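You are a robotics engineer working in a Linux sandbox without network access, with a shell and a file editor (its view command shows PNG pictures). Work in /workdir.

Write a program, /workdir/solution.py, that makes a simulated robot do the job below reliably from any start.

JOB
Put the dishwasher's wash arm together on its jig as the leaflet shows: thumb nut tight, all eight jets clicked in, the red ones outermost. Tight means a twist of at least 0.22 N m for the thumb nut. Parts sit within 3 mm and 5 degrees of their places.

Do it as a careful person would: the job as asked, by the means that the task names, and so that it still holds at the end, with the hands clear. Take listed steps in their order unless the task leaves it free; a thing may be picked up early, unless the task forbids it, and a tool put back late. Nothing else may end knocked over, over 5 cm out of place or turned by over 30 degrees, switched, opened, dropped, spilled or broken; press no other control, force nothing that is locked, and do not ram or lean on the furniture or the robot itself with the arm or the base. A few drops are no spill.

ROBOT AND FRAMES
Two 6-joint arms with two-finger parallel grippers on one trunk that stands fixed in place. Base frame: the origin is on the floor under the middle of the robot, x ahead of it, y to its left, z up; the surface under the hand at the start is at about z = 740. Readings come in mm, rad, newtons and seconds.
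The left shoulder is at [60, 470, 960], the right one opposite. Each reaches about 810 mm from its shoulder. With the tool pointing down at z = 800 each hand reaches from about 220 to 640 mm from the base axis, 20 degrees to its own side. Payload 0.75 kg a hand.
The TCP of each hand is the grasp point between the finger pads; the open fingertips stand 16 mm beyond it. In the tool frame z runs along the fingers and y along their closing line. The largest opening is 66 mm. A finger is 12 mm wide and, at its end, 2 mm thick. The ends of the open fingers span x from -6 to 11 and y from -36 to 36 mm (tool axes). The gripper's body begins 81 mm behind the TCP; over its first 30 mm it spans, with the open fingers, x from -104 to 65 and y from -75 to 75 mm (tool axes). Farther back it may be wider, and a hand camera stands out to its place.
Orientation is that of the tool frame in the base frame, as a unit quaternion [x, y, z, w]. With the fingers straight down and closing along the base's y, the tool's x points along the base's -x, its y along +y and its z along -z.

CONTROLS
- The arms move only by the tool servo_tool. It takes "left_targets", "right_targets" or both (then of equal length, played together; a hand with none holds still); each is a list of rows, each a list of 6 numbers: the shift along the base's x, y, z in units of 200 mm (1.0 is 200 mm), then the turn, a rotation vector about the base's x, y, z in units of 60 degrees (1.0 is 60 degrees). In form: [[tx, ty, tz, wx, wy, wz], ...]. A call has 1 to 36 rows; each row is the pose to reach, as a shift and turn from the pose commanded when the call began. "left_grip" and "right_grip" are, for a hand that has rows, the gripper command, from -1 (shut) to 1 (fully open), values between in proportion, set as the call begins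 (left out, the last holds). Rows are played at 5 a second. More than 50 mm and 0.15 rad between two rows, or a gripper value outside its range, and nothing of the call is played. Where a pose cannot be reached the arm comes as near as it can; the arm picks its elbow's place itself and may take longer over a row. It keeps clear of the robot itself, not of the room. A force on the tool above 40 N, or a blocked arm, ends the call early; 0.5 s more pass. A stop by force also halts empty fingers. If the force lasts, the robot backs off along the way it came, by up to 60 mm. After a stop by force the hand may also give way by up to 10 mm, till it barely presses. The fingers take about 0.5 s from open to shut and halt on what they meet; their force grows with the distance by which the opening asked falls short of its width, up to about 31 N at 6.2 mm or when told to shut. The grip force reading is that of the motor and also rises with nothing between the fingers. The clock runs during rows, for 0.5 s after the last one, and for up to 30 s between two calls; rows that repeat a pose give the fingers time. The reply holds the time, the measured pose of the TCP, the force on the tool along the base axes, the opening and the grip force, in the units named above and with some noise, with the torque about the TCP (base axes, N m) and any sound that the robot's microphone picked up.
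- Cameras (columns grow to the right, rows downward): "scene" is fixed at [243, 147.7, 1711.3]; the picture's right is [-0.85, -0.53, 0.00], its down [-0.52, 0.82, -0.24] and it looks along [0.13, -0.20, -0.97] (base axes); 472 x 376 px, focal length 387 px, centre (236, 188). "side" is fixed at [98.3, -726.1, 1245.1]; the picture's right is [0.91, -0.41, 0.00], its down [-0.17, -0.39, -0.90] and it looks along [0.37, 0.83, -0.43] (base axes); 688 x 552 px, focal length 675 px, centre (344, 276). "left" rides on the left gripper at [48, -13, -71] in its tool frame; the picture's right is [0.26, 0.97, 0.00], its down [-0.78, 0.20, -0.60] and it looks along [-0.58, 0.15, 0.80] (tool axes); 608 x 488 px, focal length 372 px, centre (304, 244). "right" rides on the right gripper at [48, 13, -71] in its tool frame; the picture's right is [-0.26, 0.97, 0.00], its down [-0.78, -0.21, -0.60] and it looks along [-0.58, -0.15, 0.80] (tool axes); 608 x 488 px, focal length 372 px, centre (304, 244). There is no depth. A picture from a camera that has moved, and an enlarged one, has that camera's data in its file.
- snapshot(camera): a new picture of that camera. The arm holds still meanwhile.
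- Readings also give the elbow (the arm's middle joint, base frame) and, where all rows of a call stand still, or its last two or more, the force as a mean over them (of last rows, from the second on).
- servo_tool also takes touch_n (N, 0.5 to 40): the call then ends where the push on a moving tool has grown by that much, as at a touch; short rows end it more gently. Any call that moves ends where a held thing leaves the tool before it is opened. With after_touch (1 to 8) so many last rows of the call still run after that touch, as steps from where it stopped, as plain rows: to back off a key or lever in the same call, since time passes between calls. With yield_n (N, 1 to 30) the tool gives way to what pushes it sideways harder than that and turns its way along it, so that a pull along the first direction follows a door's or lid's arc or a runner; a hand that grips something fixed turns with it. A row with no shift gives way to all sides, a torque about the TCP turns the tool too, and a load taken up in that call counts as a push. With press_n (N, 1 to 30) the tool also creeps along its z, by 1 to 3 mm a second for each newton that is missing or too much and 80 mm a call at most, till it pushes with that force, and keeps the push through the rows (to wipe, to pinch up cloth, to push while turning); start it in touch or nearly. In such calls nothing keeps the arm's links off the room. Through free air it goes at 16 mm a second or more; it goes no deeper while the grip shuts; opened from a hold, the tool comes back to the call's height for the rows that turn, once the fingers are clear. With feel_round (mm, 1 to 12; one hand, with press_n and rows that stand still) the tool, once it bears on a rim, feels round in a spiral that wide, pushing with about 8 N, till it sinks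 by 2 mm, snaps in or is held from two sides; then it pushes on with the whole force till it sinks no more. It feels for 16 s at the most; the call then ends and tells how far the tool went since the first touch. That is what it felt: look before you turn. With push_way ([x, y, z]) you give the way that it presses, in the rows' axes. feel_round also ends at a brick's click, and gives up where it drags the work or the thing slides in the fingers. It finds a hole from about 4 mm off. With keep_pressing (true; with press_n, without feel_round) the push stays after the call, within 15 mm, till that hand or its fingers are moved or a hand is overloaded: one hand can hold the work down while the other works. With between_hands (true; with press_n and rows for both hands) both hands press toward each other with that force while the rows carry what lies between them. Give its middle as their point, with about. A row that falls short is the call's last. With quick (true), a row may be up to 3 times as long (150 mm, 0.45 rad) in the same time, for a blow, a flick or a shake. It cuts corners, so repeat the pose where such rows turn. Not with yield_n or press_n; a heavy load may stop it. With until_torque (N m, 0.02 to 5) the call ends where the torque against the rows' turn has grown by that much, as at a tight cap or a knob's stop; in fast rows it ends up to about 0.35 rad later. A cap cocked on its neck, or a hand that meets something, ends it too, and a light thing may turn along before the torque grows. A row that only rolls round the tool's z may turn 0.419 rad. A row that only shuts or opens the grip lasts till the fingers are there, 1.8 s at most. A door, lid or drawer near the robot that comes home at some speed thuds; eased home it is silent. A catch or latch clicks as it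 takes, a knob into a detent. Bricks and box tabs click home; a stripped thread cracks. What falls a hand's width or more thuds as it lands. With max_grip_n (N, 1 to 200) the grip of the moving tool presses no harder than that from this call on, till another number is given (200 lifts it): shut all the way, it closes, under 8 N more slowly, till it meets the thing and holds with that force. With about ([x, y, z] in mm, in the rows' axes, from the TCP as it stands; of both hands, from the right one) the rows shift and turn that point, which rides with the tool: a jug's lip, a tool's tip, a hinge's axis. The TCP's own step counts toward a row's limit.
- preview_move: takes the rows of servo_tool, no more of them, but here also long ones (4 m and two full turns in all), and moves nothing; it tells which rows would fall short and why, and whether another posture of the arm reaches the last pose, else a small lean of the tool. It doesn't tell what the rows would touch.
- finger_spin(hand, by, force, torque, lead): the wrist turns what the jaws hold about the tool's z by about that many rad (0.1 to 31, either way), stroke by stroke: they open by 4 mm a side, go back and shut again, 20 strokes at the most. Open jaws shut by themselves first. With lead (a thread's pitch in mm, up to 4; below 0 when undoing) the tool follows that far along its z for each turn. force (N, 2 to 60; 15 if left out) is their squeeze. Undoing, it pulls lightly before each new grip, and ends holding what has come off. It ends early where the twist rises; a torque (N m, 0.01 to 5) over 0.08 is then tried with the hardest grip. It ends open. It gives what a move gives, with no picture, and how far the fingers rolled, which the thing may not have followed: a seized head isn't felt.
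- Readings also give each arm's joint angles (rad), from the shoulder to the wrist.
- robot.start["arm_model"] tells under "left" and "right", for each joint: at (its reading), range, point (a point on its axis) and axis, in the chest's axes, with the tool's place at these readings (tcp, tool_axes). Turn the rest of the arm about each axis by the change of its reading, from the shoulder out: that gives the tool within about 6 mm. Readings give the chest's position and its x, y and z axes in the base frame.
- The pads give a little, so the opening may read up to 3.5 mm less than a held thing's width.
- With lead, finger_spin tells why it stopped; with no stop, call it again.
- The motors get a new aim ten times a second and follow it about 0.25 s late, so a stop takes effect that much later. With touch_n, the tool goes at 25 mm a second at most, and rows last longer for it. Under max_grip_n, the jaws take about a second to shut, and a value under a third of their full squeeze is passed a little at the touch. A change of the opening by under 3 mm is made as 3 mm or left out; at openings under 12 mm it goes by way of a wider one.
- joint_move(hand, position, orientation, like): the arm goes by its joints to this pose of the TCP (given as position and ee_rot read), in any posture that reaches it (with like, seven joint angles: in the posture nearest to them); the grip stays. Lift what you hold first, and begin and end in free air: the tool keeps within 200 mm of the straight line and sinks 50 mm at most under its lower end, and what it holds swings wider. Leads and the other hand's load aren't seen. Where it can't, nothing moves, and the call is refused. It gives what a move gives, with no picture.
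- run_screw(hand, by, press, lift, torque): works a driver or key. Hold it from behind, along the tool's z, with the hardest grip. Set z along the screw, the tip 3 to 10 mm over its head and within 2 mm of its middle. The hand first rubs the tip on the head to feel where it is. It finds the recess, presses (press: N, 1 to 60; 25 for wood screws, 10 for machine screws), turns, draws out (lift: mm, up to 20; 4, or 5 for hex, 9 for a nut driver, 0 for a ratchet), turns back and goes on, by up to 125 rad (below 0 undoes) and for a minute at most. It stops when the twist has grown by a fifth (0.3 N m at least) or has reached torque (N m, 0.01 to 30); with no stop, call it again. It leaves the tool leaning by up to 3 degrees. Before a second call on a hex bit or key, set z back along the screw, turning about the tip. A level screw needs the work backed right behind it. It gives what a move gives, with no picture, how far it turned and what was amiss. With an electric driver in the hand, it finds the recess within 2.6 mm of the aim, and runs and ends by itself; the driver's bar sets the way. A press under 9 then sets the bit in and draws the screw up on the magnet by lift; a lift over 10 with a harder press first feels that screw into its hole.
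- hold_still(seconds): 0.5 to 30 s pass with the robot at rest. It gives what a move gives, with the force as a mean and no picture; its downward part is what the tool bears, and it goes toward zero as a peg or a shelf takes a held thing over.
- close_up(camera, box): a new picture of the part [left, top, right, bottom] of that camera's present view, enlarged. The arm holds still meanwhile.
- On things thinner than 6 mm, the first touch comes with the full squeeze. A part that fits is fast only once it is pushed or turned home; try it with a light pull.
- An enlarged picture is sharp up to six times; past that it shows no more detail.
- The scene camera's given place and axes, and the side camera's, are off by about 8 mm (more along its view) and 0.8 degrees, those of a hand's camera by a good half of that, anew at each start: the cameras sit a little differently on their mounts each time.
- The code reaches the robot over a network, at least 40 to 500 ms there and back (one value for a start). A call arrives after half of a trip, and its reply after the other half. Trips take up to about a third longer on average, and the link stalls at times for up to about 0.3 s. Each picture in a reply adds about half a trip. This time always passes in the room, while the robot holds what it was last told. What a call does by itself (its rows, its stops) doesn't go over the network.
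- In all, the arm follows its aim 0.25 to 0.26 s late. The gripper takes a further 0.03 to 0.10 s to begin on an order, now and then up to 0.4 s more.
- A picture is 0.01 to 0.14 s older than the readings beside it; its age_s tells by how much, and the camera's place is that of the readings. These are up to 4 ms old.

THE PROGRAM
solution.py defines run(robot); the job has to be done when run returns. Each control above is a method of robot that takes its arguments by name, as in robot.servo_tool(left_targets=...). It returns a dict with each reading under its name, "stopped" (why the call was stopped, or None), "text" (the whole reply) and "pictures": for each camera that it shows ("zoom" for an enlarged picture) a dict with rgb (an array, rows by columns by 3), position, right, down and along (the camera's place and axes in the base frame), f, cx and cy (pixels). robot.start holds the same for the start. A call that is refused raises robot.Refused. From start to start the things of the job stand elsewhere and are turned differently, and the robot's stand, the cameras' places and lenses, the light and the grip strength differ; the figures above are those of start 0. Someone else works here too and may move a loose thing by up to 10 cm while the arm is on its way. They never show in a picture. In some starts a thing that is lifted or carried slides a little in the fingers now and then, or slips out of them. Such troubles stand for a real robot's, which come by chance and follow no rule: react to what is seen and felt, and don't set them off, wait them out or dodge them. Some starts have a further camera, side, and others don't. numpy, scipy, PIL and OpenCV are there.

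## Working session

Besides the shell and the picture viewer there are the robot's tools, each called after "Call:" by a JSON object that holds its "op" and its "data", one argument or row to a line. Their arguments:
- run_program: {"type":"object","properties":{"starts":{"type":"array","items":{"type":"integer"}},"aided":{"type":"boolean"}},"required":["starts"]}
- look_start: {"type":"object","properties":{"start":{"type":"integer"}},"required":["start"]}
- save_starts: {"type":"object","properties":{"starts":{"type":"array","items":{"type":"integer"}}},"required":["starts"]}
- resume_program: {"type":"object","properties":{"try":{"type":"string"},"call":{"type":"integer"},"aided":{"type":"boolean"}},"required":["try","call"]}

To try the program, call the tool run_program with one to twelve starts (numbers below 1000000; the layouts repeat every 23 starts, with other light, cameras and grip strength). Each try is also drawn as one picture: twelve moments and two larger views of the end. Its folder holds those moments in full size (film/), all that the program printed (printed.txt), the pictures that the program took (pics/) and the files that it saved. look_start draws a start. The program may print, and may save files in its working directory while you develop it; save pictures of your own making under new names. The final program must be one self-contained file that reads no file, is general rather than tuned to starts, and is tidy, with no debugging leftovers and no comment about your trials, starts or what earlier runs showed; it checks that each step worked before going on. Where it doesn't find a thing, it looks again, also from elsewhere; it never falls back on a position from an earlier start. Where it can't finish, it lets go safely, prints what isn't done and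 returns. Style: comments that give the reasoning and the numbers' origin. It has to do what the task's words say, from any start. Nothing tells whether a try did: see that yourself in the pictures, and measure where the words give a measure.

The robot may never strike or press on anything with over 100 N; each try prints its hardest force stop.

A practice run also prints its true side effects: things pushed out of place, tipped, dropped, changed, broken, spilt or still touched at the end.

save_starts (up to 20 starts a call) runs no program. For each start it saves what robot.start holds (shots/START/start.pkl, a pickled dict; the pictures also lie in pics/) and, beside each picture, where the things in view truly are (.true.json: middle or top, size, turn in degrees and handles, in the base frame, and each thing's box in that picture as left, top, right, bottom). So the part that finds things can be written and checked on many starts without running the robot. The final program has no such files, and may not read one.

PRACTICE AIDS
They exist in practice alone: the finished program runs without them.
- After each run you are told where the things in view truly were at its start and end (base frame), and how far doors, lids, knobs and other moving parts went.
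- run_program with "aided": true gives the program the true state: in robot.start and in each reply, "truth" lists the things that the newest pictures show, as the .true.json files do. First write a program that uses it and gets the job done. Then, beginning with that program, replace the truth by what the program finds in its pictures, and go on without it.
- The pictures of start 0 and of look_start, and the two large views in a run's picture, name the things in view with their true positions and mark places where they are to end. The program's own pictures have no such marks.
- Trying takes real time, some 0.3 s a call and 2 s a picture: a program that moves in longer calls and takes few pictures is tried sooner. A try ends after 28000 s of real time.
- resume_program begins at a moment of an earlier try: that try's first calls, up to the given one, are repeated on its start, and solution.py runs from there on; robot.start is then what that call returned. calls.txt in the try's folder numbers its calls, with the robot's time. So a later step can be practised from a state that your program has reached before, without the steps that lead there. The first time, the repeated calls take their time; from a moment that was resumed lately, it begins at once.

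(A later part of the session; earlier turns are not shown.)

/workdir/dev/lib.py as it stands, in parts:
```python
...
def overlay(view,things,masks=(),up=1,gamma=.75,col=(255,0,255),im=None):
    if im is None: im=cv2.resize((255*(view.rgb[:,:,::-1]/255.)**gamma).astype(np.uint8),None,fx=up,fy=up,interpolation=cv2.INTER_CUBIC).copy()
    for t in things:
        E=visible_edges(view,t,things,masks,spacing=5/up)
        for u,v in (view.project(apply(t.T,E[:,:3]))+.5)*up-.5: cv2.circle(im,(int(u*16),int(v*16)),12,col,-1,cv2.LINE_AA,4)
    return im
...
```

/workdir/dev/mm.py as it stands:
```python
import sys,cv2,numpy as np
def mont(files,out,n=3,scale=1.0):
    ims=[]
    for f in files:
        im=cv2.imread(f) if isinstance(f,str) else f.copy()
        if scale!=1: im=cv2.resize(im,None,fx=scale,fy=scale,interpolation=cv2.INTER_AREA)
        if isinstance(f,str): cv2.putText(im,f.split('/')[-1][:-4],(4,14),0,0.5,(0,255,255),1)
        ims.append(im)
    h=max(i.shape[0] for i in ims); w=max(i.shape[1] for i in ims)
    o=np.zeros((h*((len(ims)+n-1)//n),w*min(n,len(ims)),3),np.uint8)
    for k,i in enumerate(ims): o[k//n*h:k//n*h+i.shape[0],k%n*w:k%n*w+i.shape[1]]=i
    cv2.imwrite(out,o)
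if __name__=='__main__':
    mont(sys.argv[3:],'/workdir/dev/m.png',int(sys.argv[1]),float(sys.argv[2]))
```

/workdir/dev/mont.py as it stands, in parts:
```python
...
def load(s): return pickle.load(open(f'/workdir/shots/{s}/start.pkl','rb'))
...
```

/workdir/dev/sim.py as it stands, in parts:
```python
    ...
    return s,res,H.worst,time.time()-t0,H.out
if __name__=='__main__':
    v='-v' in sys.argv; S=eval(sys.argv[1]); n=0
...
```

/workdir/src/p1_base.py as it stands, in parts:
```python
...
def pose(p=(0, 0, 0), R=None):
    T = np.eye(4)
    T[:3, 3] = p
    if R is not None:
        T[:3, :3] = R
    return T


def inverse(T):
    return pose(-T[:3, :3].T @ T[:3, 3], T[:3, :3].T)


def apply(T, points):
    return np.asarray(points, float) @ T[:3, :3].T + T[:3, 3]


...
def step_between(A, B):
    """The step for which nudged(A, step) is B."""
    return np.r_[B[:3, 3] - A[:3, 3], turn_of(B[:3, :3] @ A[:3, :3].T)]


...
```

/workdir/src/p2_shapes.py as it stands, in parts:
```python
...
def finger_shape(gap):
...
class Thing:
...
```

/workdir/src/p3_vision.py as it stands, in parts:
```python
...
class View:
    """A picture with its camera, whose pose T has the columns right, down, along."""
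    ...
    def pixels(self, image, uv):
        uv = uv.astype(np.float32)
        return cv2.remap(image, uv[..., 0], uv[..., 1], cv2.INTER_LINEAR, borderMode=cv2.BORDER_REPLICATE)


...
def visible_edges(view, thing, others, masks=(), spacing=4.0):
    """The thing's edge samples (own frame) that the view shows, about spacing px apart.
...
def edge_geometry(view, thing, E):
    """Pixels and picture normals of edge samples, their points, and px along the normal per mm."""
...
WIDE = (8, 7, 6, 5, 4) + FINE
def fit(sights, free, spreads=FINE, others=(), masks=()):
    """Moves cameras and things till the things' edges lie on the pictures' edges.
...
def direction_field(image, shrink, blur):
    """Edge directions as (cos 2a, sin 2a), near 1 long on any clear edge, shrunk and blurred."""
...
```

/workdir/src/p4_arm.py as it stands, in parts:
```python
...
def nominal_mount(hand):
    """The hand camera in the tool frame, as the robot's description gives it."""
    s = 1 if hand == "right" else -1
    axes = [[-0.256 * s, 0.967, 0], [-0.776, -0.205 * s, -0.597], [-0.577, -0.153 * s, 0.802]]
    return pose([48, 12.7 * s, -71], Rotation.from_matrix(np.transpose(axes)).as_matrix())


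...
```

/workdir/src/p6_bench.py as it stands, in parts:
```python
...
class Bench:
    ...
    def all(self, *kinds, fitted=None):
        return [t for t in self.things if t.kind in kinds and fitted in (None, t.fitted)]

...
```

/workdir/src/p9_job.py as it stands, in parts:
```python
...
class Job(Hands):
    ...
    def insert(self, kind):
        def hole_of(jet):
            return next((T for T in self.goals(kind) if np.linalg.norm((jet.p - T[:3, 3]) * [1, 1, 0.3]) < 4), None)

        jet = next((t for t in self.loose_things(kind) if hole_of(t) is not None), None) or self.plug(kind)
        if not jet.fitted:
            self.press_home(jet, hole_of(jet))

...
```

```bash
cd /workdir; cat src/p9_job.py; cat dev/devhook.py dev/full.py
```

```text
# ---------------------------------------------------------------- the assembly

# For each part on the spindle: its height on the jig, and the height at which it first meets a close fit
# (the spindle's top; for the wash arm, the top of the bush).
STACK = {"bush": (HUB_TOP, SPINDLE_TOP), "wash arm": (HUB_TOP + FLANGE, HUB_TOP + 34),
         "thrust ring": (HUB_TOP + FLANGE + ARM_HEIGHT, SPINDLE_TOP),
         "thumb nut": (HUB_TOP + FLANGE + ARM_HEIGHT + RING_HEIGHT, SPINDLE_TOP)}
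HOLES = {"blue jet": BLUE_HOLES, "red jet": RED_HOLES}
PITCH, THREAD = 1.5, 9.3               # the nut sinks 1.5 mm a turn, 9.3 mm from where it first rests
TWIST = 0.35                           # N m as read: the 0.22 asked for, 0.05 of joint friction, and a margin


class Job(Hands):
    def __init__(self, robot):
        super().__init__(robot)
        self.tight = False
        # Room is made before these two parts: at first, and once the wash arm no longer lies in the way.
        self.clearings = {"bush": 0, "thrust ring": 0}

    def goals(self, kind):
        """The places that are still to be filled with this kind."""
        if kind in STACK:
            return [self.bench.one("jig").T @ pose(STACK[kind][0] * UP)]
        bar = self.bench.one("wash arm")
        level = bar.T if bar.fitted else self.goals("wash arm")[0]
        places = [level @ pose([x, 0, BAR - JET_SHOULDER]) for x in HOLES[kind]]
        return [T for T in places if all(np.linalg.norm(t.p - T[:3, 3]) > 15 for t in self.bench.all(*JETS, fitted=True))]

    def rises(self, kind):
        """Heights over its goal at which a thing may have come to rest, the right one first."""
        if kind in JETS:
            return [0, 3.5, 7]
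        return np.r_[THREAD * (kind == "thumb nut"), np.arange(3, SPINDLE_TOP - STACK[kind][0], 3)]

    def loose_things(self, kind):
        """The things of this kind that aren't fitted yet. If the map has none, the hands' cameras search:
        first the jig, into which a thing may have slid, then the bench all round it."""
        bench, middle = self.bench, self.bench.one("jig").p
        for shift in ([0, 0, 0], [0, 130, 0], [0, -130, 0], [-130, 110, 0], [-130, -110, 0], [0, 260, 0], [0, -260, 0]):
            arm = min(self.arms, key=lambda a: np.linalg.norm(middle + shift - a.kinematics.shoulder))
            for T in self.outlooks(arm, middle + shift):
                if bench.all(kind, fitted=False):
                    return bench.all(kind, fitted=False)
                arm.grip(60, wait=1)
                self.travel(arm, T)
                view = bench.look(arm)[0]
                bench.things += filter(None, [bench.find_in_place(view, kind, self.goals(kind), self.rises(kind), arm.masks())])
                bench.search(view, masks=arm.masks())
        raise Trouble(f"no loose {kind} is in sight")

    def relay(self, plan):
        log('detour', desc(plan))
        self.pick(plan)
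        self.set_down(plan.arm, [plan.place.T], plan.place.tool)

    def shove(self, plan):
        """Pushes a thing along the mat with the shut fingers."""
        arm, first = plan.arm, plan.pick.tool
        log('detour shove', plan.thing.p, first[:3, 3], plan.place.tool[:3, 3])
        arm.grip(40, wait=1)
        self.travel(arm, lookout(arm, first, first[:3, 3]))
        self.bench.look(arm)
        arm.grip(0, wait=1)
        arm.move(shifted(first, 25 * UP))
        arm.reach(first, 1.5)
        arm.move(plan.place.tool, 5)
        arm.move(shifted(arm.T, 30 * UP), 8)
        self.survey()

    def fetch(self, kind):
        """Takes a loose thing of this kind in a hold that suits its place; returns the plan."""
        bench, goals = self.bench, self.goals(kind)
        for detours_left in (2, 1, 0):
            things = self.loose_things(kind)
            plan = fitting_plan(bench, self.arms, things, goals, BEARABLE)
            if not detours_left or plan and plan.cost < (2 if kind == "wash arm" else 1) * GOOD:
                break
            detour = (pushing_plan(bench, self.arms, things[0], goals) if kind == "wash arm"
                      else restaging_plan(bench, self.arms, things, goals, bench))
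            if not detour or plan and plan.cost < detour.cost:
                break
            (self.shove if kind == "wash arm" else self.relay)(detour)
        if not plan:
            raise Trouble(f"no {kind} can be taken as it lies")
        log('plan', desc(plan))
        self.pick(plan)
        return plan

    def make_room(self, before):
        """Lays aside the parts that would be hard to take once the assembly has grown, the easiest first.

        The job can go on without it, so after five attempts it counts as done."""
        self.clearings[before] += 1
        bench, finished, next_up = self.bench, copy.copy(self.bench), copy.copy(self.bench)
        finished.things = ([t for t in bench.things if t.fitted or t.kind not in HOLDS]
                           + [Thing(kind, goal) for kind in HOLDS for goal in self.goals(kind)])
        next_up.things = [t for t in bench.things if t.kind != "wash arm"] + [Thing("wash arm", self.goals("wash arm")[0])]

        def effort(thing, where):
            plan = best_plan(where, self.arms, [thing], HOLDS[thing.kind], [], BEARABLE)
            return plan.cost if plan else BEARABLE

        due = [t for t in bench.all(*JETS, "thrust ring", "thumb nut", fitted=False)
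               if effort(t, finished) > np.clip(effort(t, bench) + 1, 2.8, GOOD)]
        for thing in sorted(due, key=lambda t: effort(t, bench)):
            detour = restaging_plan(bench, self.arms, [thing], self.goals(thing.kind), next_up)
            if detour:
                self.relay(detour)
        self.clearings[before] = 5

    # --- putting a thing into its fit

    def tool_for(self, arm, goal):
        """The tool pose that puts the held thing at goal; a round thing keeps its present turn."""
        now = arm.T @ arm.in_hand
        if arm.held.kind != "wash arm":
            goal = pose(goal[:3, 3], axes_along(goal[:3, 2], now[:3, 1]))
        return goal @ inverse(arm.in_hand)

    def line_up(self, arm, stand, height):
        """Looks at the held thing and its goal in one picture, and brings it over the goal, never upward.

        Returns the stand, which is chosen anew if the thing has swung in the fingers."""
        for _ in range(4):
            self.see_held(arm, self.bench.look(arm)[0])
            miss = step_between(arm.T, shifted(self.tool_for(arm, stand.T), height * UP))
            log('line up', miss * [1, 1, 1, 57, 57, 57])
            if np.hypot(*miss[:2]) < 4 and np.linalg.norm(miss[3:]) < 0.04:
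                return stand
            if angle_between(self.tool_for(arm, stand.T)[:3, 2], stand.tool[:3, 2]) > 4 * DEG:
                stand = self.stand_for_held(arm, [stand.T], stand.tool)
                self.travel(arm, shifted(stand.tool, max(height + 10, height - miss[2]) * UP))
            else:
                arm.move(shifted(self.tool_for(arm, stand.T), max(height, height - miss[2] - 6) * UP), 6)
        raise Trouble(f"the {arm.held.kind} doesn't line up with its place")

    def lower(self, arm, goal, entry, *push):
        """Lowers the held thing into its fit, which begins entry mm over the goal, and pushes it on (see press)."""
        tool, on_rim = self.tool_for(arm, goal), 0
        for _ in range(60):
            height, felt = arm.T[2, 3] - tool[2, 3], arm.reading("wrist_force")[2]
            aside = np.linalg.norm((arm.T - tool)[:2, 3])
            if height < entry - 2.2:
                return arm.press(tool, arm.in_hand[:3, 3], *push)
            if felt > TOUCH and height < entry + 3:
                # It stands on the rim: slide to the middle, and then round it in growing circles.
                on_rim += 1
                if on_rim > 20:
                    break
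                arm.steer(shifted(tool, 0.15 * max(on_rim - 3, 0) * heading(on_rim) + (height + (felt - 6) / 2) * UP), 1)
            else:
                careful = 0.7 if aside > 0.8 + max(height - entry, 0) / 3 else 2 if height < entry + 7 else 4
                arm.steer(shifted(tool, -10 * UP), careful)
            log('lower', on_rim, state(arm, goal))
        raise Trouble(f"the {arm.held.kind} doesn't find its way in")

    def confirm(self, arm, thing, goal, rises):
        """Looks for a thing in its place, close under the hand, and corrects the map."""
        self.bench.things.remove(thing)
        seen = self.bench.find_in_place(arm.view(), thing.kind, [goal], rises, arm.masks())
        if not seen:
            raise Trouble(f"the {thing.kind} isn't in its place")
        thing.T = seen.T
        self.bench.things.append(thing)

    def stack(self, kind):
        (level, rim), rises = STACK[kind], self.rises(kind)
        thing, goal = self.loose_things(kind)[0], self.goals(kind)[0]

        def seated():
            return np.linalg.norm(thing.p - goal[:3, 3] - rises[0] * UP) < 2.5

        if not seated():
            plan = fitting_plan(self.bench, self.arms, [thing], [goal], BEARABLE)
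            if plan and np.linalg.norm((thing.T - goal)[:2, 3]) < 3 and thing.p[2] < TABLE + rim - 2:
                self.pick(plan, lift=0)        # it is stuck part of the way down
                arm, stand = plan.arm, plan.place
            else:
                plan = self.fetch(kind)
                arm, stand = plan.arm, self.stand_for_held(plan.arm, [plan.place.T], plan.place.tool)
                self.travel(arm, shifted(stand.tool, (SPINDLE_TOP - level + 20) * UP))
                checkpoint(kind + ' over', self, plan)
                stand = self.line_up(arm, stand, SPINDLE_TOP - level + 8)
                if rim < SPINDLE_TOP:
                    arm.move(shifted(self.tool_for(arm, stand.T), (rim - level + 14) * UP), 6)
                    stand = self.line_up(arm, stand, rim - level + 8)
            goal, arm.snapped = stand.T, False
            # A part that wedges on the way slides on under about 13 N; at 18 N it would slide in the fingers.
            self.lower(arm, goal, rim - level, 18, rises[0] + 2, 0.012)
            self.let_go(arm, stand.gap)
            self.confirm(arm, thing, goal, rises)
            if not seated():
                raise Rethink(f"the {kind} is stuck over its place")
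        thing.T, thing.fitted = shifted(goal, rises[0] * UP), True

    # --- the thumb nut

    def nut_stroke(self, nut):
        """The arm, its first tool pose and the angle of the best stroke about the spindle.

        A hand that has to lean to reach the nut swings round it, and can do so only on the near side."""
        best, angles = (0, None, None, 0), np.arange(0, 720, 10) * DEG
        for hold in HOLDS[nut.kind]:
            tools = np.array([pose(nut.p, turn(-a * UP)) for a in angles]) @ inverse(hold.in_hand)
            for arm in self.arms:
                q = arm.kinematics.joints(tools)
                offset = pose(arm.calibration.error(q[arm.kinematics.slack(q).argmax()])[:3])
                if arm.kinematics.slack(arm.kinematics.joints(inverse(offset) @ tools)).max() < 0.03:
                    continue
                q, run = np.tile([arm.joints_for(T) for T in tools[:36]], (2, 1)), 0
                for i, free in enumerate(arm.kinematics.slack(q) > 0.08):
                    run = (run + 1 if run and np.abs(q[i] - q[i - 1]).max() < 0.45 else 1) * free
                    run = min(run, 30)
                    if run - 6 * hold.cost > best[0]:
                        best = (run - 6 * hold.cost, arm, tools[i - run + 1], (run - 1.5) * 10 * DEG)
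        if best[3] < 0.5:
            raise Trouble("the thumb nut is out of reach for turning")
        return best[1:]

    def twist_home(self, arm, axis):
        """Twists the gripped nut on in small steps; tells whether it bore TWIST, or what the fingers can give."""
        arm.grip(0, wait=2)
        rate = np.linalg.solve(arm.kinematics.jacobian(arm.q), np.r_[np.cross(-UP, arm.T[:3, 3] - axis), -UP])
        twists = []
        for _ in range(16):
            # The wrist gives about 12 N m for each rad, so a step adds 0.18 N m at most.
            arm.send([arm.q + arm.lead + 0.015 * rate] * 3)
            twists.append(-np.dot(arm.reading("moment"), arm.T[:3, 2]) / -arm.T[2, 2])
            log('ramp', twists[-1], state(arm))
            if twists[-1] > TWIST or len(twists) > 5 and min(twists[-4:]) > TWIST - 0.06:
                return True
        return False

    def tighten(self, kind):
        nut = self.bench.one(kind)
        seat = self.goals(nut.kind)[0][:3, 3]
        arm, first, angle = self.nut_stroke(nut)
        log('stroke', arm.hand, angle, angle_between(first[:3, 2], -UP) / DEG)
        arm.grip(48, wait=1)
        self.travel(arm, shifted(first, 16 * UP))
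        self.bench.look(arm)
        for _ in range(int(16 * np.pi / angle) + 8):
            arm.reach(first, 1.8)
            # 24 N slip at about 0.35 N m, which spares the thread when the nut lands at speed.
            arm.grip(0, 24, wait=2)
            log('gripped', arm.gap, arm.reading('grasp_force'), state(arm))
            path = [arm.nearest_joints(turned_about(first, seat, -a * UP)) for a in np.arange(0, angle, 0.13)]
            stop = arm.play([q - path[0] + arm.q for q in path[1:]], 0, 0.5,
                            press_n=2.5, push_way=[0, 0, -1], until_torque=0.15)
            turned = (0.3 - turn_of(arm.T[:3, :3] @ first[:3, :3].T)[2]) % (2 * np.pi) - 0.3
            sunk = min(PITCH * turned / (2 * np.pi), nut.p[2] - seat[2]) * UP
            nut.T, first = shifted(nut.T, -sunk), shifted(first, -sunk)
            log('turned', turned, nut.p - seat, step_between(turned_about(first, seat, -turned * UP), arm.T)[:3], state(arm))
            tight = stop and "torque" in stop and self.twist_home(arm, seat)
            arm.grip(48, wait=2)
            if tight:
                arm.move(shifted(arm.T, 25 * UP), 8)
                self.confirm(arm, nut, pose(seat), np.arange(0, 12, 3))
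                if nut.p[2] > seat[2] + 2.5:
                    raise Trouble("the thumb nut binds before it is down")
                nut.T, self.tight = pose(seat), True
                return
            back = np.linspace(turned, 0, int(turned / 0.13) + 2)[1:]
            arm.follow([arm.nearest_joints(shifted(turned_about(first, seat, -a * UP), 4 * UP)) for a in back])
        raise Trouble("the thumb nut doesn't get tight")

    # --- the jets

    def plug(self, kind):
        """Brings a jet into a hole and pushes it as hard as the fingers' friction allows; returns the jet."""
        plan = self.fetch(kind)
        arm, jet = plan.arm, plan.thing
        stand = self.stand_for_held(arm, self.goals(kind), plan.place.tool)
        self.travel(arm, shifted(stand.tool, 28 * UP))
        checkpoint(kind + ' over', self, plan)
        stand, arm.snapped = self.line_up(arm, stand, JET_SHOULDER - JET_END + 8), False
        self.lower(arm, stand.T, JET_SHOULDER - JET_END, 23)
        jet.fitted = arm.snapped
        self.let_go(arm, stand.gap)
        if jet.fitted:
            jet.T = stand.T
        else:
            self.confirm(arm, jet, stand.T, self.rises(kind))
        return jet

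    def press_home(self, jet, goal):
        """Presses on the tip of a jet that stands in its hole, with the shut fingers."""
        hold = HOLDS[jet.kind][0]
        stand, arm = min(((best_stand(self.bench, a, hold, jet, [jet.T], BEARABLE, a.T), a) for a in self.arms),
                         key=lambda option: option[0].cost)
        if stand.T is None:
            raise Trouble(f"a {jet.kind} is out of reach for pressing")
        # The hand leans, so the lower edge of the fingers' ends is what touches.
        edge = np.array([FINGER_X - 5, 0, 16])
        self.travel(arm, shifted(stand.tool, 32 * UP))
        self.confirm(arm, jet, goal, self.rises(jet.kind))
        arm.grip(0, wait=2)
        tool = shifted(stand.tool, jet.p + JET_TIP * UP - apply(stand.tool, edge))
        arm.snapped = False
        arm.reach(shifted(tool, 1.5 * UP))
        # Such fits take 25 N at most; the robot stops by itself at 40.
        borne = arm.press(shifted(tool, min(goal[2, 3] - jet.p[2], 0) * UP), edge, 34)
        arm.move(shifted(arm.T, 25 * UP), 8)
        if not arm.snapped:
            arm.grip(40)
            self.confirm(arm, jet, goal, self.rises(jet.kind))
            if borne < 32 or jet.p[2] > goal[2, 3] + 0.5:
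                raise Rethink(f"a {jet.kind} doesn't click in")
        jet.T, jet.fitted = goal, True

    def insert(self, kind):
        def hole_of(jet):
            return next((T for T in self.goals(kind) if np.linalg.norm((jet.p - T[:3, 3]) * [1, 1, 0.3]) < 4), None)

        jet = next((t for t in self.loose_things(kind) if hole_of(t) is not None), None) or self.plug(kind)
        if not jet.fitted:
            self.press_home(jet, hole_of(jet))

    # --- the whole job

    def open_steps(self):
        """What is still to do, in the leaflet's order."""
        steps = []
        for kind in STACK:
            steps += [("make room", self.make_room, kind)] * (self.clearings.get(kind, 5) < 5)
            steps += [(f"put the {kind} on", self.stack, kind)] * (not self.bench.all(kind, fitted=True))
        steps += [] if self.tight else [("tighten the thumb nut", self.tighten, "thumb nut")]
        return steps + [(f"click in a {kind}", self.insert, kind) for kind, count in JETS.items()
                        for _ in range(count - len(self.bench.all(kind, fitted=True)))]

    def take_stock(self):
        """Frees the hands, maps the bench anew and sees to it that both arms are calibrated."""
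        for arm in self.arms:
            if not arm.parked:
                self.bench.failures.append(arm.T)
                self.put_aside(arm)
        kinds = JETS if self.bench.all("wash arm", fitted=True) else ["wash arm"] if self.bench.all("bush", fitted=True) else []
        self.survey([(kind, self.goals(kind), self.rises(kind)) for kind in kinds])
        for arm in self.arms:
            if not arm.calibrated:
                self.calibrate(arm)

    def work(self, astray=True, most=99):
        """Goes through the steps. After a mishap it takes stock and tries again, till that keeps failing."""
        failures = rethinks = 0
        while self.open_steps() and failures < 8 and most:
            name, step, kind = self.open_steps()[0]
            try:
                if astray:
                    self.take_stock()
                    checkpoint('stock', self)
                step(kind)
                failures, rethinks, astray = 0, 0, False
                most -= 1
                checkpoint('DONE ' + name, self)
            except Exception as trouble:       # a refused call or a fit gone astray is one more mishap
                log('TROUBLE', name, trouble, '' if isinstance(trouble, Trouble) else 'CRASH ' + traceback.format_exc())
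                rethinks += isinstance(trouble, Rethink)
                astray = not isinstance(trouble, Rethink) or rethinks % 3 == 0
                failures += astray
        for arm in self.arms:
            self.put_aside(arm)
            self.park(arm)
import pickle, time, os, traceback
np.set_printoptions(precision=2,suppress=True,linewidth=200)
def dump(name,obj): pickle.dump(obj,open(name+'.pkl','wb'))
def vdict(v): return dict(rgb=v.rgb,f=v.f,cx=v.centre[0]+.5,cy=v.centre[1]+.5,position=v.given[:3,3],right=v.given[:3,0],down=v.given[:3,1],along=v.given[:3,2],T=v.T)
_n=[0]; _t0=time.time()
def log(*a,view=None,things=(),masks=()):
    tag=''
    if view is not None:
        _n[0]+=1; tag='#%03d'%_n[0]; os.makedirs('o',exist_ok=True)
        im=(255*(view.rgb[:,:,::-1]/255.)**.7).astype(np.uint8).copy()
        for ts,ms,col in((things,masks,(255,0,255)),(masks[:1],(),(0,255,255))):
            for t in ts:
                E=visible_edges(view,t,things,ms,spacing=6)
                for u,v in view.project(apply(t.T,E[:,:3])): cv2.circle(im,(int(u*16),int(v*16)),10,col,-1,cv2.LINE_AA,4)
        cv2.putText(im,tag+' '+str(a[0]),(4,16),0,.6,(0,255,0),1); cv2.imwrite('o/%03d.jpg'%_n[0],im,[1,92])
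    with open('log.txt','a') as f: print('%4.0f'%(time.time()-_t0),tag,*[('%.2f'%x if isinstance(x,float) else [round(float(y),2) for y in x] if isinstance(x,list) and x and isinstance(x[0],float) else x) for x in a],file=f)
def desc(p):
    if not p: return 'NONE'
    f=lambda s:'%.1f l%d g%d'%(s.cost,angle_between(s.tool[:3,2],-UP)/DEG,s.gap-p.hold.width)
    return '%s %s %s[%.1f: %s > %s]'%(p.thing.kind,p.thing.p.round(),p.arm.hand[0],p.cost,f(p.pick),f(p.place))
class Proxy:
    """counts calls, records them for analysis"""
    def __init__(s,r,start=None,n=0): s.r=r; s.start=start or r.start; s.Refused=r.Refused; s.n=n; s.clock=0
    def __getattr__(s,k):
        if k.startswith('__') or k=='r': raise AttributeError(k)
        f=getattr(s.r,k)
        def g(**kw):
            s.n+=1; _P[0]=s; rep=f(**kw); s.clock=rep.get('clock',s.clock)
            t=[l for l in rep['text'].splitlines() if not l.startswith(('clock','left_','right_','chest')) and 'joints allow' not in l and 'stops so far' not in l]
            if t and k not in('snapshot','close_up'): log('   TEXT',k,' | '.join(t)[:300])
            return rep
        return g
    def __getstate__(s): return dict(start={k:v for k,v in s.start.items()},n=s.n,clock=s.clock)
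    def __setstate__(s,d): s.__dict__.update(d)
_P=[None]
def _plain(o,memo):
    if id(o) in memo: return memo[id(o)]
    if isinstance(o,Shape): return ('@shape',[k for k,v in SHAPES.items() if v is o][0])
    if type(o).__name__ in('Proxy','Thing','Bench','Arm','Hands','Job','Kinematics','Calibration','Plan','Hold','Stand'):
        d={}; memo[id(o)]=r=['@obj',type(o).__name__,d]
        d.update({k:_plain(v,memo) for k,v in o.__dict__.items() if k not in('r','Refused')}); return r
    if isinstance(o,list): return [_plain(v,memo) for v in o]
    if isinstance(o,dict): return {k:_plain(v,memo) for k,v in o.items() if k!='pictures' or 'arm_model' in o}
    return o
def _back(o,memo,robot):
    if isinstance(o,tuple) and o and isinstance(o[0],str) and o[0]=='@shape': return SHAPES[o[1]]
    if isinstance(o,list) and o and isinstance(o[0],str) and o[0]=='@obj':
        if id(o) not in memo:
            x=memo[id(o)]=object.__new__(globals()[o[1]]); x.__dict__.update({k:_back(v,memo,robot) for k,v in o[2].items()})
            if o[1]=='Proxy': x.r=robot; x.Refused=robot.Refused; _P[0]=x
        return memo[id(o)]
    if isinstance(o,list): return [_back(v,memo,robot) for v in o]
    if isinstance(o,dict): return {k:_back(v,memo,robot) for k,v in o.items()}
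    return o
def checkpoint(name,*objs):
    n=_P[0].n; dump('cp%d'%n,_plain(list(objs),{})); log('CHECKPOINT',name,'call',n,'clock',_P[0].clock)
def restore(robot,path):
    o=_back(pickle.load(open(path,'rb')),{},robot); H=o[0]
    for k in('failures','doubted'): H.bench.__dict__.setdefault(k,[])
    for a in H.arms:
        for k,v in dict(calibrated=True,snapped=False,hold=None).items(): a.__dict__.setdefault(k,v)
    return o
def state(arm,goal=None,tool=False):
    T=arm.T@arm.in_hand if arm.held and not tool else arm.T
    with open('forces.txt','a') as f: print(arm.hand[0],*np.r_[arm.q,arm.lead,arm.reading('wrist_force'),arm.reading('moment')].round(5),file=f)
    s='' if goal is None else 'off %s tilt %.1f'%(T[:3,3]-goal[:3,3],angle_between(T[:3,2],goal[:3,2])/DEG)
    return '%s F %s M %s lead %s'%(s,np.array(arm.reading('wrist_force')),np.array(arm.reading('moment')),(arm.lead*1000).round())
def run(robot):
    H=Job(Proxy(robot))
    try: H.work()
    except Exception: log('CRASH',traceback.format_exc()); print(traceback.format_exc())
    print('open',[s[0] for s in H.open_steps()],'clock',H.bench.robot.clock)
```

```bash
cd /workdir; cp -r src src_bak7; grep -h "mount" runs/02[34]_start*/log.txt | cut -c1-200; grep -n "mount" runs/024_start7/log.txt | head; ls runs/024_start7/pics | head -40
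```

```text
  36  mount left [0.97, 0.97, 0.97, 0.33, 0.38] [ 1.04 -0.8   2.08  0.22 -0.06 -0.36]
  58  mount right [0.97, 0.96, 0.96, 0.21, 0.44] [-2.14 -2.98  8.5  -0.4   0.33 -0.07]
 632     TEXT servo_tool stopped in row 14 (left hand): the torque grew by the amount asked; the commanded pose is now the measured one
  33  mount left [0.95, 0.94, 0.94, 0.53, 0.95] [-3.8   1.92  9.72 -0.08  0.63  0.21]
  52  mount right [0.99, 0.6, 0.99, 0.5, 0.43] [ 0.91 -0.98 -0.61 -0.23  0.66  0.04]
 887     TEXT servo_tool stopped in row 13 (right hand): the torque grew by the amount asked; the commanded pose is now the measured one
  34  mount left [0.98, 0.49, 0.99, 0.73, 0.98] [ 0.43  0.86 -3.74  0.04  0.06 -0.24]
  53  mount right [0.49, 0.72, 0.56, 0.15, 0.35] [ 4.6  -2.11 -8.88  0.25  0.6   0.4 ]
 705     TEXT servo_tool stopped in row 3 (left hand): the torque grew by the amount asked; the commanded pose is now the measured one
  27  mount left [0.29, 0.45, 0.76, 0.26, 0.21] [ 3.69 -3.22  0.85 -0.16  0.06  0.16]
  45  mount right [0.98, 0.56, 0.98, 0.45, 0.39] [ 3.37 -0.08 -1.8  -0.11  0.14  0.42]
  38  mount left [0.97, 0.97, 0.97, 0.34, 0.38] [ 1.05 -0.82  2.08  0.21 -0.06 -0.36]
  61  mount right [0.97, 0.97, 0.97, 0.21, 0.42] [-2.14 -3.02  8.5  -0.42  0.33 -0.09]
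 665     TEXT servo_tool stopped in row 14 (left hand): the torque grew by the amount asked; the commanded pose is now the measured one
  40  mount left [0.24, 0.94, 0.27, 0.2, 0.43] [-6.55 -0.44  7.76  0.27  0.    0.2 ]
  59  mount right [0.99, 0.32, 0.98, 0.99, 0.4] [0.07 2.02 3.05 0.24 0.9  0.38]
 783     TEXT servo_tool stopped in row 18 (right hand): the torque grew by the amount asked; the commanded pose is now the measured one
  31  mount left [0.31, 0.42, 0.76, 0.3, 0.22] [ 3.61 -3.22  1.21 -0.22  0.02  0.15]
  49  mount right [0.98, 0.56, 0.98, 0.46, 0.39] [ 3.39 -0.07 -1.8  -0.1   0.13  0.42]
 539     TEXT servo_tool stopped in row 6 (right hand): the torque grew by the amount asked; the commanded pose is now the measured one
  38  mount left [0.76, 0.97, 0.3, 0.26, 0.6] [-0.28 -3.51 -3.59 -0.28  0.76 -0.55]
  55  mount right [0.33, 0.26, 0.97, 0.98, 0.14] [-2.15  3.64  5.77  0.29  0.92  0.62]
 580     TEXT servo_tool stopped in row 11 (left hand): the torque grew by the amount asked; the commanded pose is now the measured one
  39  mount left [0.96, 0.34, 0.41, 0.28, 0.96] [-2.03  0.92 -4.52 -0.04  0.34 -0.13]
  59  mount right [0.99, 0.46, 0.99, 0.3, 0.46] [-0.8  -0.61  1.98 -0.29  0.97  0.13]
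 923     TEXT servo_tool stopped in row 12 (left hand): the torque grew by the amount asked; the commanded pose is now the measured one
  42  mount left [0.22, 0.13, 0.43, 0.34, 0.28] [2.4  5.53 8.51 0.17 0.5  3.48]
  62  mount left [0.22, 0.13, 0.37, 0.34, 0.31] [ 2.51  5.11  7.95 -0.11  0.52  3.42]
  83  mount left [0.22, 0.07, 0.22, 0.34, 0.32] [ 3.07  2.06 -7.85 -0.69  0.53 -0.92]
 103  mount left [0.23, 0.08, 0.25, 0.35, 0.3] [ 3.44  2.58 -8.62 -0.46  0.32 -0.69]
 122  mount left [0.23, 0.06, 0.28, 0.34, 0.3] [ 4.03  3.22 -7.87 -0.39  0.22 -0.19]
 142  mount left [0.24, 0.08, 0.26, 0.34, 0.32] [ 3.44  2.47 -8.07 -0.55  0.32 -0.71]
 162  mount left [0.21, 0.08, 0.43, 0.34, 0.32] [ 2.24  5.12  7.93 -0.17  0.74  3.5 ]
 182  mount left [0.22, 0.08, 0.27, 0.35, 0.3] [ 3.79  2.53 -7.84 -0.5   0.29 -0.61]
  37  mount left [0.58, 0.95, 0.57, 0.24, 0.41] [-0.3  -3.84  0.5   0.03  0.27 -0.52]
  54  mount right [0.33, 0.47, 0.5, 0.16, 0.32] [-0.76 -4.72  7.94 -1.08  0.68 -2.55]
  71  mount right [0.33, 0.42, 0.49, 0.15, 0.3] [-0.74 -4.79  7.96 -1.06  0.62 -2.65]
  88  mount right [0.33, 0.43, 0.51, 0.15, 0.31] [-0.58 -4.67  7.75 -1.11  0.63 -2.5 ]
 986     TEXT servo_tool stopped in row 4 (right hand): the torque grew by the amount asked; the commanded pose is now the measured one
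  40  mount left [0.45, 0.79, 0.71, 0.28, 0.15] [ 3.91 -3.98 -5.43 -0.14  0.3  -0.06]
  60  mount right [0.34, 0.37, 0.53, 0.14, 0.32] [-0.23 -5.01 10.62 -0.84  0.45 -3.12]
1210     TEXT servo_tool stopped in row 3 (right hand): the torque grew by the amount asked; the commanded pose is now the measured one
1276     TEXT servo_tool stopped in row 3 (right hand): the torque grew by the amount asked; the commanded pose is now the measured one
1:  42  mount left [0.22, 0.13, 0.43, 0.34, 0.28] [2.4  5.53 8.51 0.17 0.5  3.48]
3:  62  mount left [0.22, 0.13, 0.37, 0.34, 0.31] [ 2.51  5.11  7.95 -0.11  0.52  3.42]
5:  83  mount left [0.22, 0.07, 0.22, 0.34, 0.32] [ 3.07  2.06 -7.85 -0.69  0.53 -0.92]
7: 103  mount left [0.23, 0.08, 0.25, 0.35, 0.3] [ 3.44  2.58 -8.62 -0.46  0.32 -0.69]
9: 122  mount left [0.23, 0.06, 0.28, 0.34, 0.3] [ 4.03  3.22 -7.87 -0.39  0.22 -0.19]
11: 142  mount left [0.24, 0.08, 0.26, 0.34, 0.32] [ 3.44  2.47 -8.07 -0.55  0.32 -0.71]
13: 162  mount left [0.21, 0.08, 0.43, 0.34, 0.32] [ 2.24  5.12  7.93 -0.17  0.74  3.5 ]
15: 182  mount left [0.22, 0.08, 0.27, 0.35, 0.3] [ 3.79  2.53 -7.84 -0.5   0.29 -0.61]
000_left.json
000_left.png
000_right.json
000_right.png
000_scene.json
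000_scene.png
000_side.json
000_side.png
009_zoom.json
009_zoom.png
010_zoom.json
010_zoom.png
011_zoom.json
011_zoom.png
012_zoom.json
012_zoom.png
013_zoom.json
013_zoom.png
014_zoom.json
014_zoom.png
016_zoom.json
016_zoom.png
017_zoom.json
017_zoom.png
018_zoom.json
018_zoom.png
019_zoom.json
019_zoom.png
020_zoom.json
020_zoom.png
021_zoom.json
021_zoom.png
022_zoom.json
022_zoom.png
023_zoom.json
023_zoom.png
025_zoom.json
025_zoom.png
026_zoom.json
026_zoom.png
```

```bash
cd /workdir; dev/T 024 | cut -c1-150 | awk '{k=$0; sub(/^[0-9]+: *[0-9]+/,"",k); if(k!=p)print; p=k}' | head -90
```

```text
== /workdir/runs/024_start1 7 detours, 8 snaps
151 put the wash arm on the wash arm is stuck over its place 
363 > blue jet a blue jet isn't where it was 
== /workdir/runs/024_start11 13 detours, 8 snaps
15 make room the blue jet isn't where it was 
41 make room the red jet can't be taken as it lies 
260 right OOR: row 7 (row 7: the arm is stretched; short by 2.0 mm and 0.122 rad)
296 right OOR: row 6 (row 6: joint 2 at its end ; short by 0.0 mm and 0.035 rad)
304 right OOR: row 6 (row 6: joint 2 at its end ; short by 0.0 mm and 0.105 rad)
2 313 right OOR: row 7 (row 7: joint 2 at its end ; short by 0.0 mm and 0.017 rad)
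364 > blue jet the blue jet can't be taken as it lies 
633 > blue jet the blue jet has shifted too far in the fingers 
650 > blue jet the blue jet can't be taken as it lies 
== /workdir/runs/024_start4 2 detours, 1 snaps
348 > blue jet the left hand lands on something 
350 > blue jet the blue jet isn't in its place 
378 > blue jet the left hand lands on something 
380 > blue jet the blue jet isn't in its place 
2 407 > blue jet the left hand lands on something 
435 > blue jet the blue jet isn't in its place 
463 > blue jet the left hand lands on something 
465 > blue jet the blue jet isn't in its place 
2 491 > blue jet the left hand lands on something 
520 > blue jet the blue jet isn't in its place 
545 > blue jet the left hand lands on something 
547 > blue jet the blue jet isn't in its place 
== /workdir/runs/024_start5 7 detours, 8 snaps
74 make room the red jet has shifted too far in the fingers 
167 put the wash arm on the wash arm is stuck over its place 
670 stopped in row 6 (left hand): the arm was blocked (hand on something outside)
671 > red jet the left arm was stopped in row 6 (left hand): the arm was blocked (hand on something outside)
676 stopped in row 1 (left hand): the held thing left the tool
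== /workdir/runs/024_start6 5 detours, 5 snaps
3 137 put the wash arm on the wash arm is stuck over its place 
271 stopped in row 8 (right hand): the held thing left the tool
272 put the thumb nut on the right arm was stopped in row 8 (right hand): the held thing left the tool
309 stopped in row 18 (left hand): the force on the tool passed its limit at 50 N (the readings are from after the stop)
310 tighten the thumb nut the left arm was stopped in row 18 (left hand): the force on the tool passed its limit at 50 N
315 stopped in row 19 (left hand): the force on the tool passed its limit at 48 N (the readings are from after the stop)
316 tighten the thumb nut the left arm was stopped in row 19 (left hand): the force on the tool passed its limit at 48 N
336 stopped in row 3 (left hand): the held thing left the tool
338 left OOR: row 3 (row 3: joint 2 at its end ; short by 2.0 mm and 0.122 rad)
353 left OOR: row 19 (row 19: joint 2 at its end ; short by 1.0 mm and 0.122 rad)
354 left OOR: row 2 (row 2: joint 2 at its end ; short by 1.0 mm and 0.122 rad)
359 stopped in row 1 (left hand): the force on the tool passed its limit at 49 N (the readings are from after the stop)
360 tighten the thumb nut the left arm was stopped in row 1 (left hand): the force on the tool passed its limit at 49 N 
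387 stopped in row 1 (left hand): the held thing left the tool
390 left OOR: row 1 (row 1: joint 2 at its end ; short by 11.0 mm and 0.0 rad)
433 left OOR: row 4 (row 4: joint 2 at its end ; short by 0.0 mm and 0.105 rad) | stopped in row 4 (left hand): the forc
435 left OOR: row 2 (row 2: joint 2 at its end ; short by 2.0 mm and 0.122 rad)
470 heard: thud | stopped in row 9 (right hand): the held thing left the tool
471 > blue jet the right arm was stopped in row 9 (right hand): the held thing left the tool
674 left OOR: row 6 (row 6: joint 2 at its end ; short by 3.0 mm and 0.017 rad)
8 779 > blue jet no loose blue jet is in sight 
== /workdir/runs/024_start7 0 detours, 0 snaps
8 2 make room the left fingers aren't seen clearly 
== /workdir/runs/024_start8 0 detours, 0 snaps
2 6 make room the right fingers aren't seen clearly 
27 put the bush on the bush isn't in the fingers 
47 put the bush on the right hand lands on something 
72 stopped in row 1 (right hand): the force on the tool passed its limit at 40 N (the readings are from after the stop)
75 put the bush on the bush isn't seen in the fingers 
13 191 put the thrust ring on the right hand lands on something 
727 > blue jet the right hand lands on something 
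729 > blue jet the blue jet isn't in its place 
748 > blue jet the right hand lands on something 
750 > blue jet the blue jet isn't in its place 
768 > blue jet the right hand lands on something 
773 > blue jet the blue jet isn't in its place 
792 > blue jet the right hand lands on something 
794 > blue jet the blue jet isn't in its place 
811 > blue jet the right hand lands on something 
813 > blue jet the blue jet isn't in its place 
2 832 > blue jet the right hand lands on something 
852 > blue jet the blue jet isn't in its place 
== /workdir/runs/024_start9 2 detours, 1 snaps
2 40 put the bush on the bush isn't where it was 
85 left OOR: row 13 (row 13: joint 2 at its end ; short by 6.0 mm and 0.14 rad)
21 149 put the thrust ring on the right hand lands on something 
620 right OOR: row 2 (row 2: the arm is stretched; short by 3.0 mm and 0.07 rad)
868 > blue jet the right hand lands on something 
870 > blue jet the blue jet isn't in its place 
888 > blue jet the right hand lands on something 
890 > blue jet the blue jet isn't in its place 
2 908 > blue jet the right hand lands on something 
928 > blue jet the blue jet isn't in its place 
946 > blue jet the right hand lands on something 
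948 > blue jet the blue jet isn't in its place 
2 966 > blue jet the right hand lands on something 
984 > blue jet the blue jet isn't in its place 
```

```bash
cd /workdir; cat dev/lib.py; head -60 runs/024_start7/calls.txt | tail -32 | cut -c1-220; ls runs/024_start7/pics | grep left | head -12; cat runs/024_start7/pics/$(ls runs/024_start7/pics | grep left.json | sed -n 2p); ls runs; ls shots
```

```text
import glob, sys, pickle, json, time
sys.path.insert(0,'/workdir/dev')
for _f in sorted(glob.glob('/workdir/src/p[1-9]*.py')): exec(compile(open(_f).read(),_f,'exec'))
from mm import mont
np.set_printoptions(precision=2,suppress=True,linewidth=200)
def overlay(view,things,masks=(),up=1,gamma=.75,col=(255,0,255),im=None):
    if im is None: im=cv2.resize((255*(view.rgb[:,:,::-1]/255.)**gamma).astype(np.uint8),None,fx=up,fy=up,interpolation=cv2.INTER_CUBIC).copy()
    for t in things:
        E=visible_edges(view,t,things,masks,spacing=5/up)
        for u,v in (view.project(apply(t.T,E[:,:3]))+.5)*up-.5: cv2.circle(im,(int(u*16),int(v*16)),12,col,-1,cv2.LINE_AA,4)
    return im
def readpose(r,h): return pose(r[h+'_position'],Rotation.from_quat(r[h+'_ee_rot']).as_matrix())
29 44.2 s snapshot
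30 46.6 s servo_tool
31 47.0 s snapshot
32 49.4 s servo_tool
33 54.1 s servo_tool
34 54.6 s close_up
35 55.2 s close_up
36 55.9 s close_up
37 56.6 s close_up
38 57.3 s close_up
39 57.9 s close_up
40 58.6 s close_up
41 59.3 s close_up
42 60.0 s close_up
43 65.2 s servo_tool
44 67.3 s servo_tool
45 67.8 s snapshot
46 69.9 s servo_tool
47 70.3 s snapshot
48 72.5 s servo_tool
49 72.9 s snapshot
50 75.0 s servo_tool
51 75.5 s snapshot
52 77.9 s servo_tool
53 82.6 s servo_tool
54 83.0 s close_up
55 83.7 s close_up
56 84.4 s close_up
57 85.1 s close_up
58 85.8 s close_up
59 86.5 s close_up
60 87.1 s close_up
000_left.json
000_left.png
030_left.json
030_left.png
032_left.json
032_left.png
035_left.json
035_left.png
037_left.json
037_left.png
055_left.json
055_left.png
{"position": [416.5, 147.8, 1001.1], "right": [0.4524, 0.8876, -0.0869], "down": [0.544, -0.1973, 0.8156], "along": [0.7067, -0.4162, -0.572], "f": 371.5, "cx": 304.0, "cy": 244.0, "age_s": 0.102}002_start0
003_start4
004_start4
005_start0
005_start1
006_start0
007_start0
008_start0
009_start1
010_start10
010_start11
010_start2
010_start3
010_start4
010_start5
010_start6
010_start7
010_start8
010_start9
011_start0
012_start0
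013_start0
014_start0
015_start0
016_start0
017_start0
018_start0
019_start0
020_start0
021_start0
021_start1
021_start2
021_start3
022_start1
023_start1
023_start2
023_start3
023_start4
024_start1
024_start11
024_start4
024_start5
024_start6
024_start7
024_start8
024_start9
0
1
10
11
2
3
4
5
6
7
8
9
```

```bash
cd /workdir; cat > dev/mt.py <<'EOF'
import sys; sys.path.insert(0,'/workdir/dev')
from lib import *
from PIL import Image
R=['021_start0','024_start1','023_start2','023_start3','024_start4','024_start5','024_start6','024_start7','024_start8','024_start9','024_start11']
def pics(r,h):
    fs=sorted(glob.glob(f'/workdir/runs/{r}/pics/*_{h}.json'))[1:5]
    return [dict(json.load(open(f)),rgb=np.array(Image.open(f[:-4]+'png').convert('RGB'))) for f in fs]
def search(sights,mount):
    shifts=np.array(list(itertools.product(*[np.arange(-16,16.1,1.0)]*2,np.arange(-24,24.1,3))))
    score=np.zeros(len(shifts))
    for view,(fingers,) in sights.items():
        view.T=mount
        uv,normal,points,_=edge_geometry(view,fingers,visible_edges(view,fingers,[],spacing=10))
        local=apply(inverse(mount),points)-shifts[:,None]
        at=local[...,:2]/local[...,2:]*view.f+view.centre
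        field=view.pixels(direction_field(view.image,1,2.5),at)
        score+=(field*np.column_stack([normal[:,0]**2-normal[:,1]**2,2*normal[:,0]*normal[:,1]])).sum(2).mean(1)
    out=[]
    for i in np.argsort(-score)[:400]:
        if all(np.linalg.norm((shifts[i]-s)*[1,1,.5])>3 for s,_ in out): out.append((shifts[i],score[i]))
    return out[:5]
if __name__=='__main__':
  ims=[]
  for r in R:
    for h in('left','right'):
        P=pics(r,h)
        if len(P)<4: continue
        m=nominal_mount(h); t=time.time()
        sights={View(p,m):[Thing('fingers',pose(),finger_shape(g))] for p,g in zip(P,(8,22,36,50))}
        views=tuple(sights); res=[]
        for s,sc in search(sights,m):
            for v in views: v.T=m@pose(s)
            sup=fit(sights,{views:np.diag([3,3,3,.008,.008,.008])},WIDE[2:])[0]
            res.append((np.mean([a for a,_ in sup.values()]),views[0].T,sc))
        b=max(res,key=lambda r:r[0])
        print(r,h,[(round(float(x[0]),2),round(float(x[2]),2)) for x in res],step_between(pose(),inverse(m)@b[1])*[1,1,1,57,57,57],'%.1fs'%(time.time()-t))
        if b[0]<.9:
            for v in views: v.T=b[1]
            ims.append(overlay(views[1],sights[views[1]])); ims.append(overlay(views[3],sights[views[3]]))
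  if ims:
    for i,im in enumerate(ims): cv2.imwrite('/tmp/mt%02d.png'%i,im)
EOF
rm -f /tmp/mt*.png; OMP_NUM_THREADS=1 python dev/mt.py
```

```text
021_start0 left [(0.75, 1.59), (0.88, 1.58), (0.64, 1.27), (0.88, 1.1), (0.39, 1.06)] [-4.82  2.22 -1.56  0.6   0.03 -0.05] 0.8s
021_start0 right [(0.86, 1.56), (0.65, 1.1), (0.37, 0.99), (0.86, 0.98), (0.43, 0.8)] [-1.98 -2.7   2.74  0.9  -0.13 -0.37] 0.7s
024_start1 left [(0.96, 1.79), (0.96, 1.47), (0.78, 1.42), (0.64, 1.26), (0.96, 1.08)] [-0.26 -2.03  0.4   0.06 -0.11 -0.41] 0.7s
024_start1 right [(0.97, 1.72), (0.97, 1.27), (0.49, 1.14), (0.43, 1.1), (0.97, 0.93)] [-2.2  -3.09  9.55  0.36  0.22  0.14] 0.8s
023_start2 left [(0.95, 1.78), (0.72, 1.22), (0.95, 1.21), (0.38, 1.08), (0.83, 1.02)] [ 1.15 -2.17  9.42  0.68 -0.1   0.29] 0.8s
023_start2 right [(0.76, 1.72), (0.78, 1.58), (0.78, 1.53), (0.6, 1.18), (0.67, 1.17)] [-1.89 -1.2   2.36  0.53  0.14 -0.3 ] 0.8s
023_start3 left [(0.95, 1.76), (0.52, 1.45), (0.96, 1.24), (0.49, 1.14), (0.49, 0.94)] [ 0.7   1.83 -2.44  0.01  0.26 -0.21] 0.7s
023_start3 right [(0.9, 1.85), (0.9, 1.51), (0.57, 1.47), (0.57, 1.44), (0.34, 1.14)] [ -2.62   2.41 -10.54   0.52  -0.74   0.26] 0.7s
024_start4 left [(0.93, 1.59), (0.82, 1.54), (0.93, 1.25), (0.74, 1.19), (0.29, 0.96)] [-2.35 -3.   -4.67  0.31 -0.16 -0.09] 0.7s
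024_start4 right [(0.88, 1.71), (0.62, 1.55), (0.88, 1.39), (0.57, 1.29), (0.47, 1.1)] [-0.5  -1.42 -4.36  0.11 -0.42  0.43] 0.7s
024_start5 left [(0.85, 1.65), (0.76, 1.34), (0.85, 1.28), (0.68, 0.98), (0.85, 0.98)] [-3.63  1.34 -2.09  0.65  0.82 -0.15] 0.7s
024_start5 right [(0.93, 1.8), (0.85, 1.55), (0.93, 1.2), (0.49, 1.18), (0.48, 0.89)] [ 4.31 -2.85  6.48  0.76 -0.95  0.22] 0.7s
024_start6 left [(0.93, 1.33), (0.49, 1.15), (0.94, 1.12), (0.5, 0.95), (0.93, 0.89)] [-0.05  4.09 -1.63  0.19  0.42 -0.03] 0.8s
024_start6 right [(0.99, 1.57), (0.99, 1.26), (0.67, 1.25), (0.99, 1.01), (0.48, 1.0)] [-0.49 -0.16  1.22  1.06  0.01  0.14] 0.8s
024_start7 left [(0.92, 1.74), (0.87, 1.55), (0.93, 1.33), (0.52, 1.27), (0.53, 0.98)] [ 4.48 -5.63 -3.72  0.16  0.25  0.34] 0.7s
024_start8 left [(0.9, 1.61), (0.59, 1.4), (0.9, 1.3), (0.52, 1.14), (0.91, 0.94)] [-4.3  -0.71 -1.03  0.22  0.59 -0.45] 0.7s
024_start8 right [(0.78, 1.53), (0.58, 1.39), (0.78, 1.18), (0.42, 1.16), (0.41, 0.95)] [-2.55 -2.38 -3.16  0.53 -0.4   0.49] 0.7s
024_start9 left [(0.78, 1.7), (0.89, 1.58), (0.75, 1.31), (0.89, 1.23), (0.3, 1.0)] [-3.12  0.02 -8.61  0.45  0.12 -0.13] 0.7s
024_start9 right [(0.98, 1.58), (0.73, 1.35), (0.98, 1.23), (0.5, 1.14), (0.57, 0.99)] [-3.25 -4.66 -0.41  0.26 -0.11 -0.02] 0.8s
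024_start11 left [(0.94, 1.55), (0.94, 1.34), (0.74, 1.31), (0.39, 1.2), (0.43, 1.03)] [-2.09  0.35  9.94  0.07 -0.34  0.  ] 0.7s
024_start11 right [(0.84, 1.69), (0.79, 1.46), (0.84, 1.4), (0.71, 1.04), (0.47, 1.03)] [ 2.26 -2.4   2.2   0.76 -0.79  0.05] 0.7s
```

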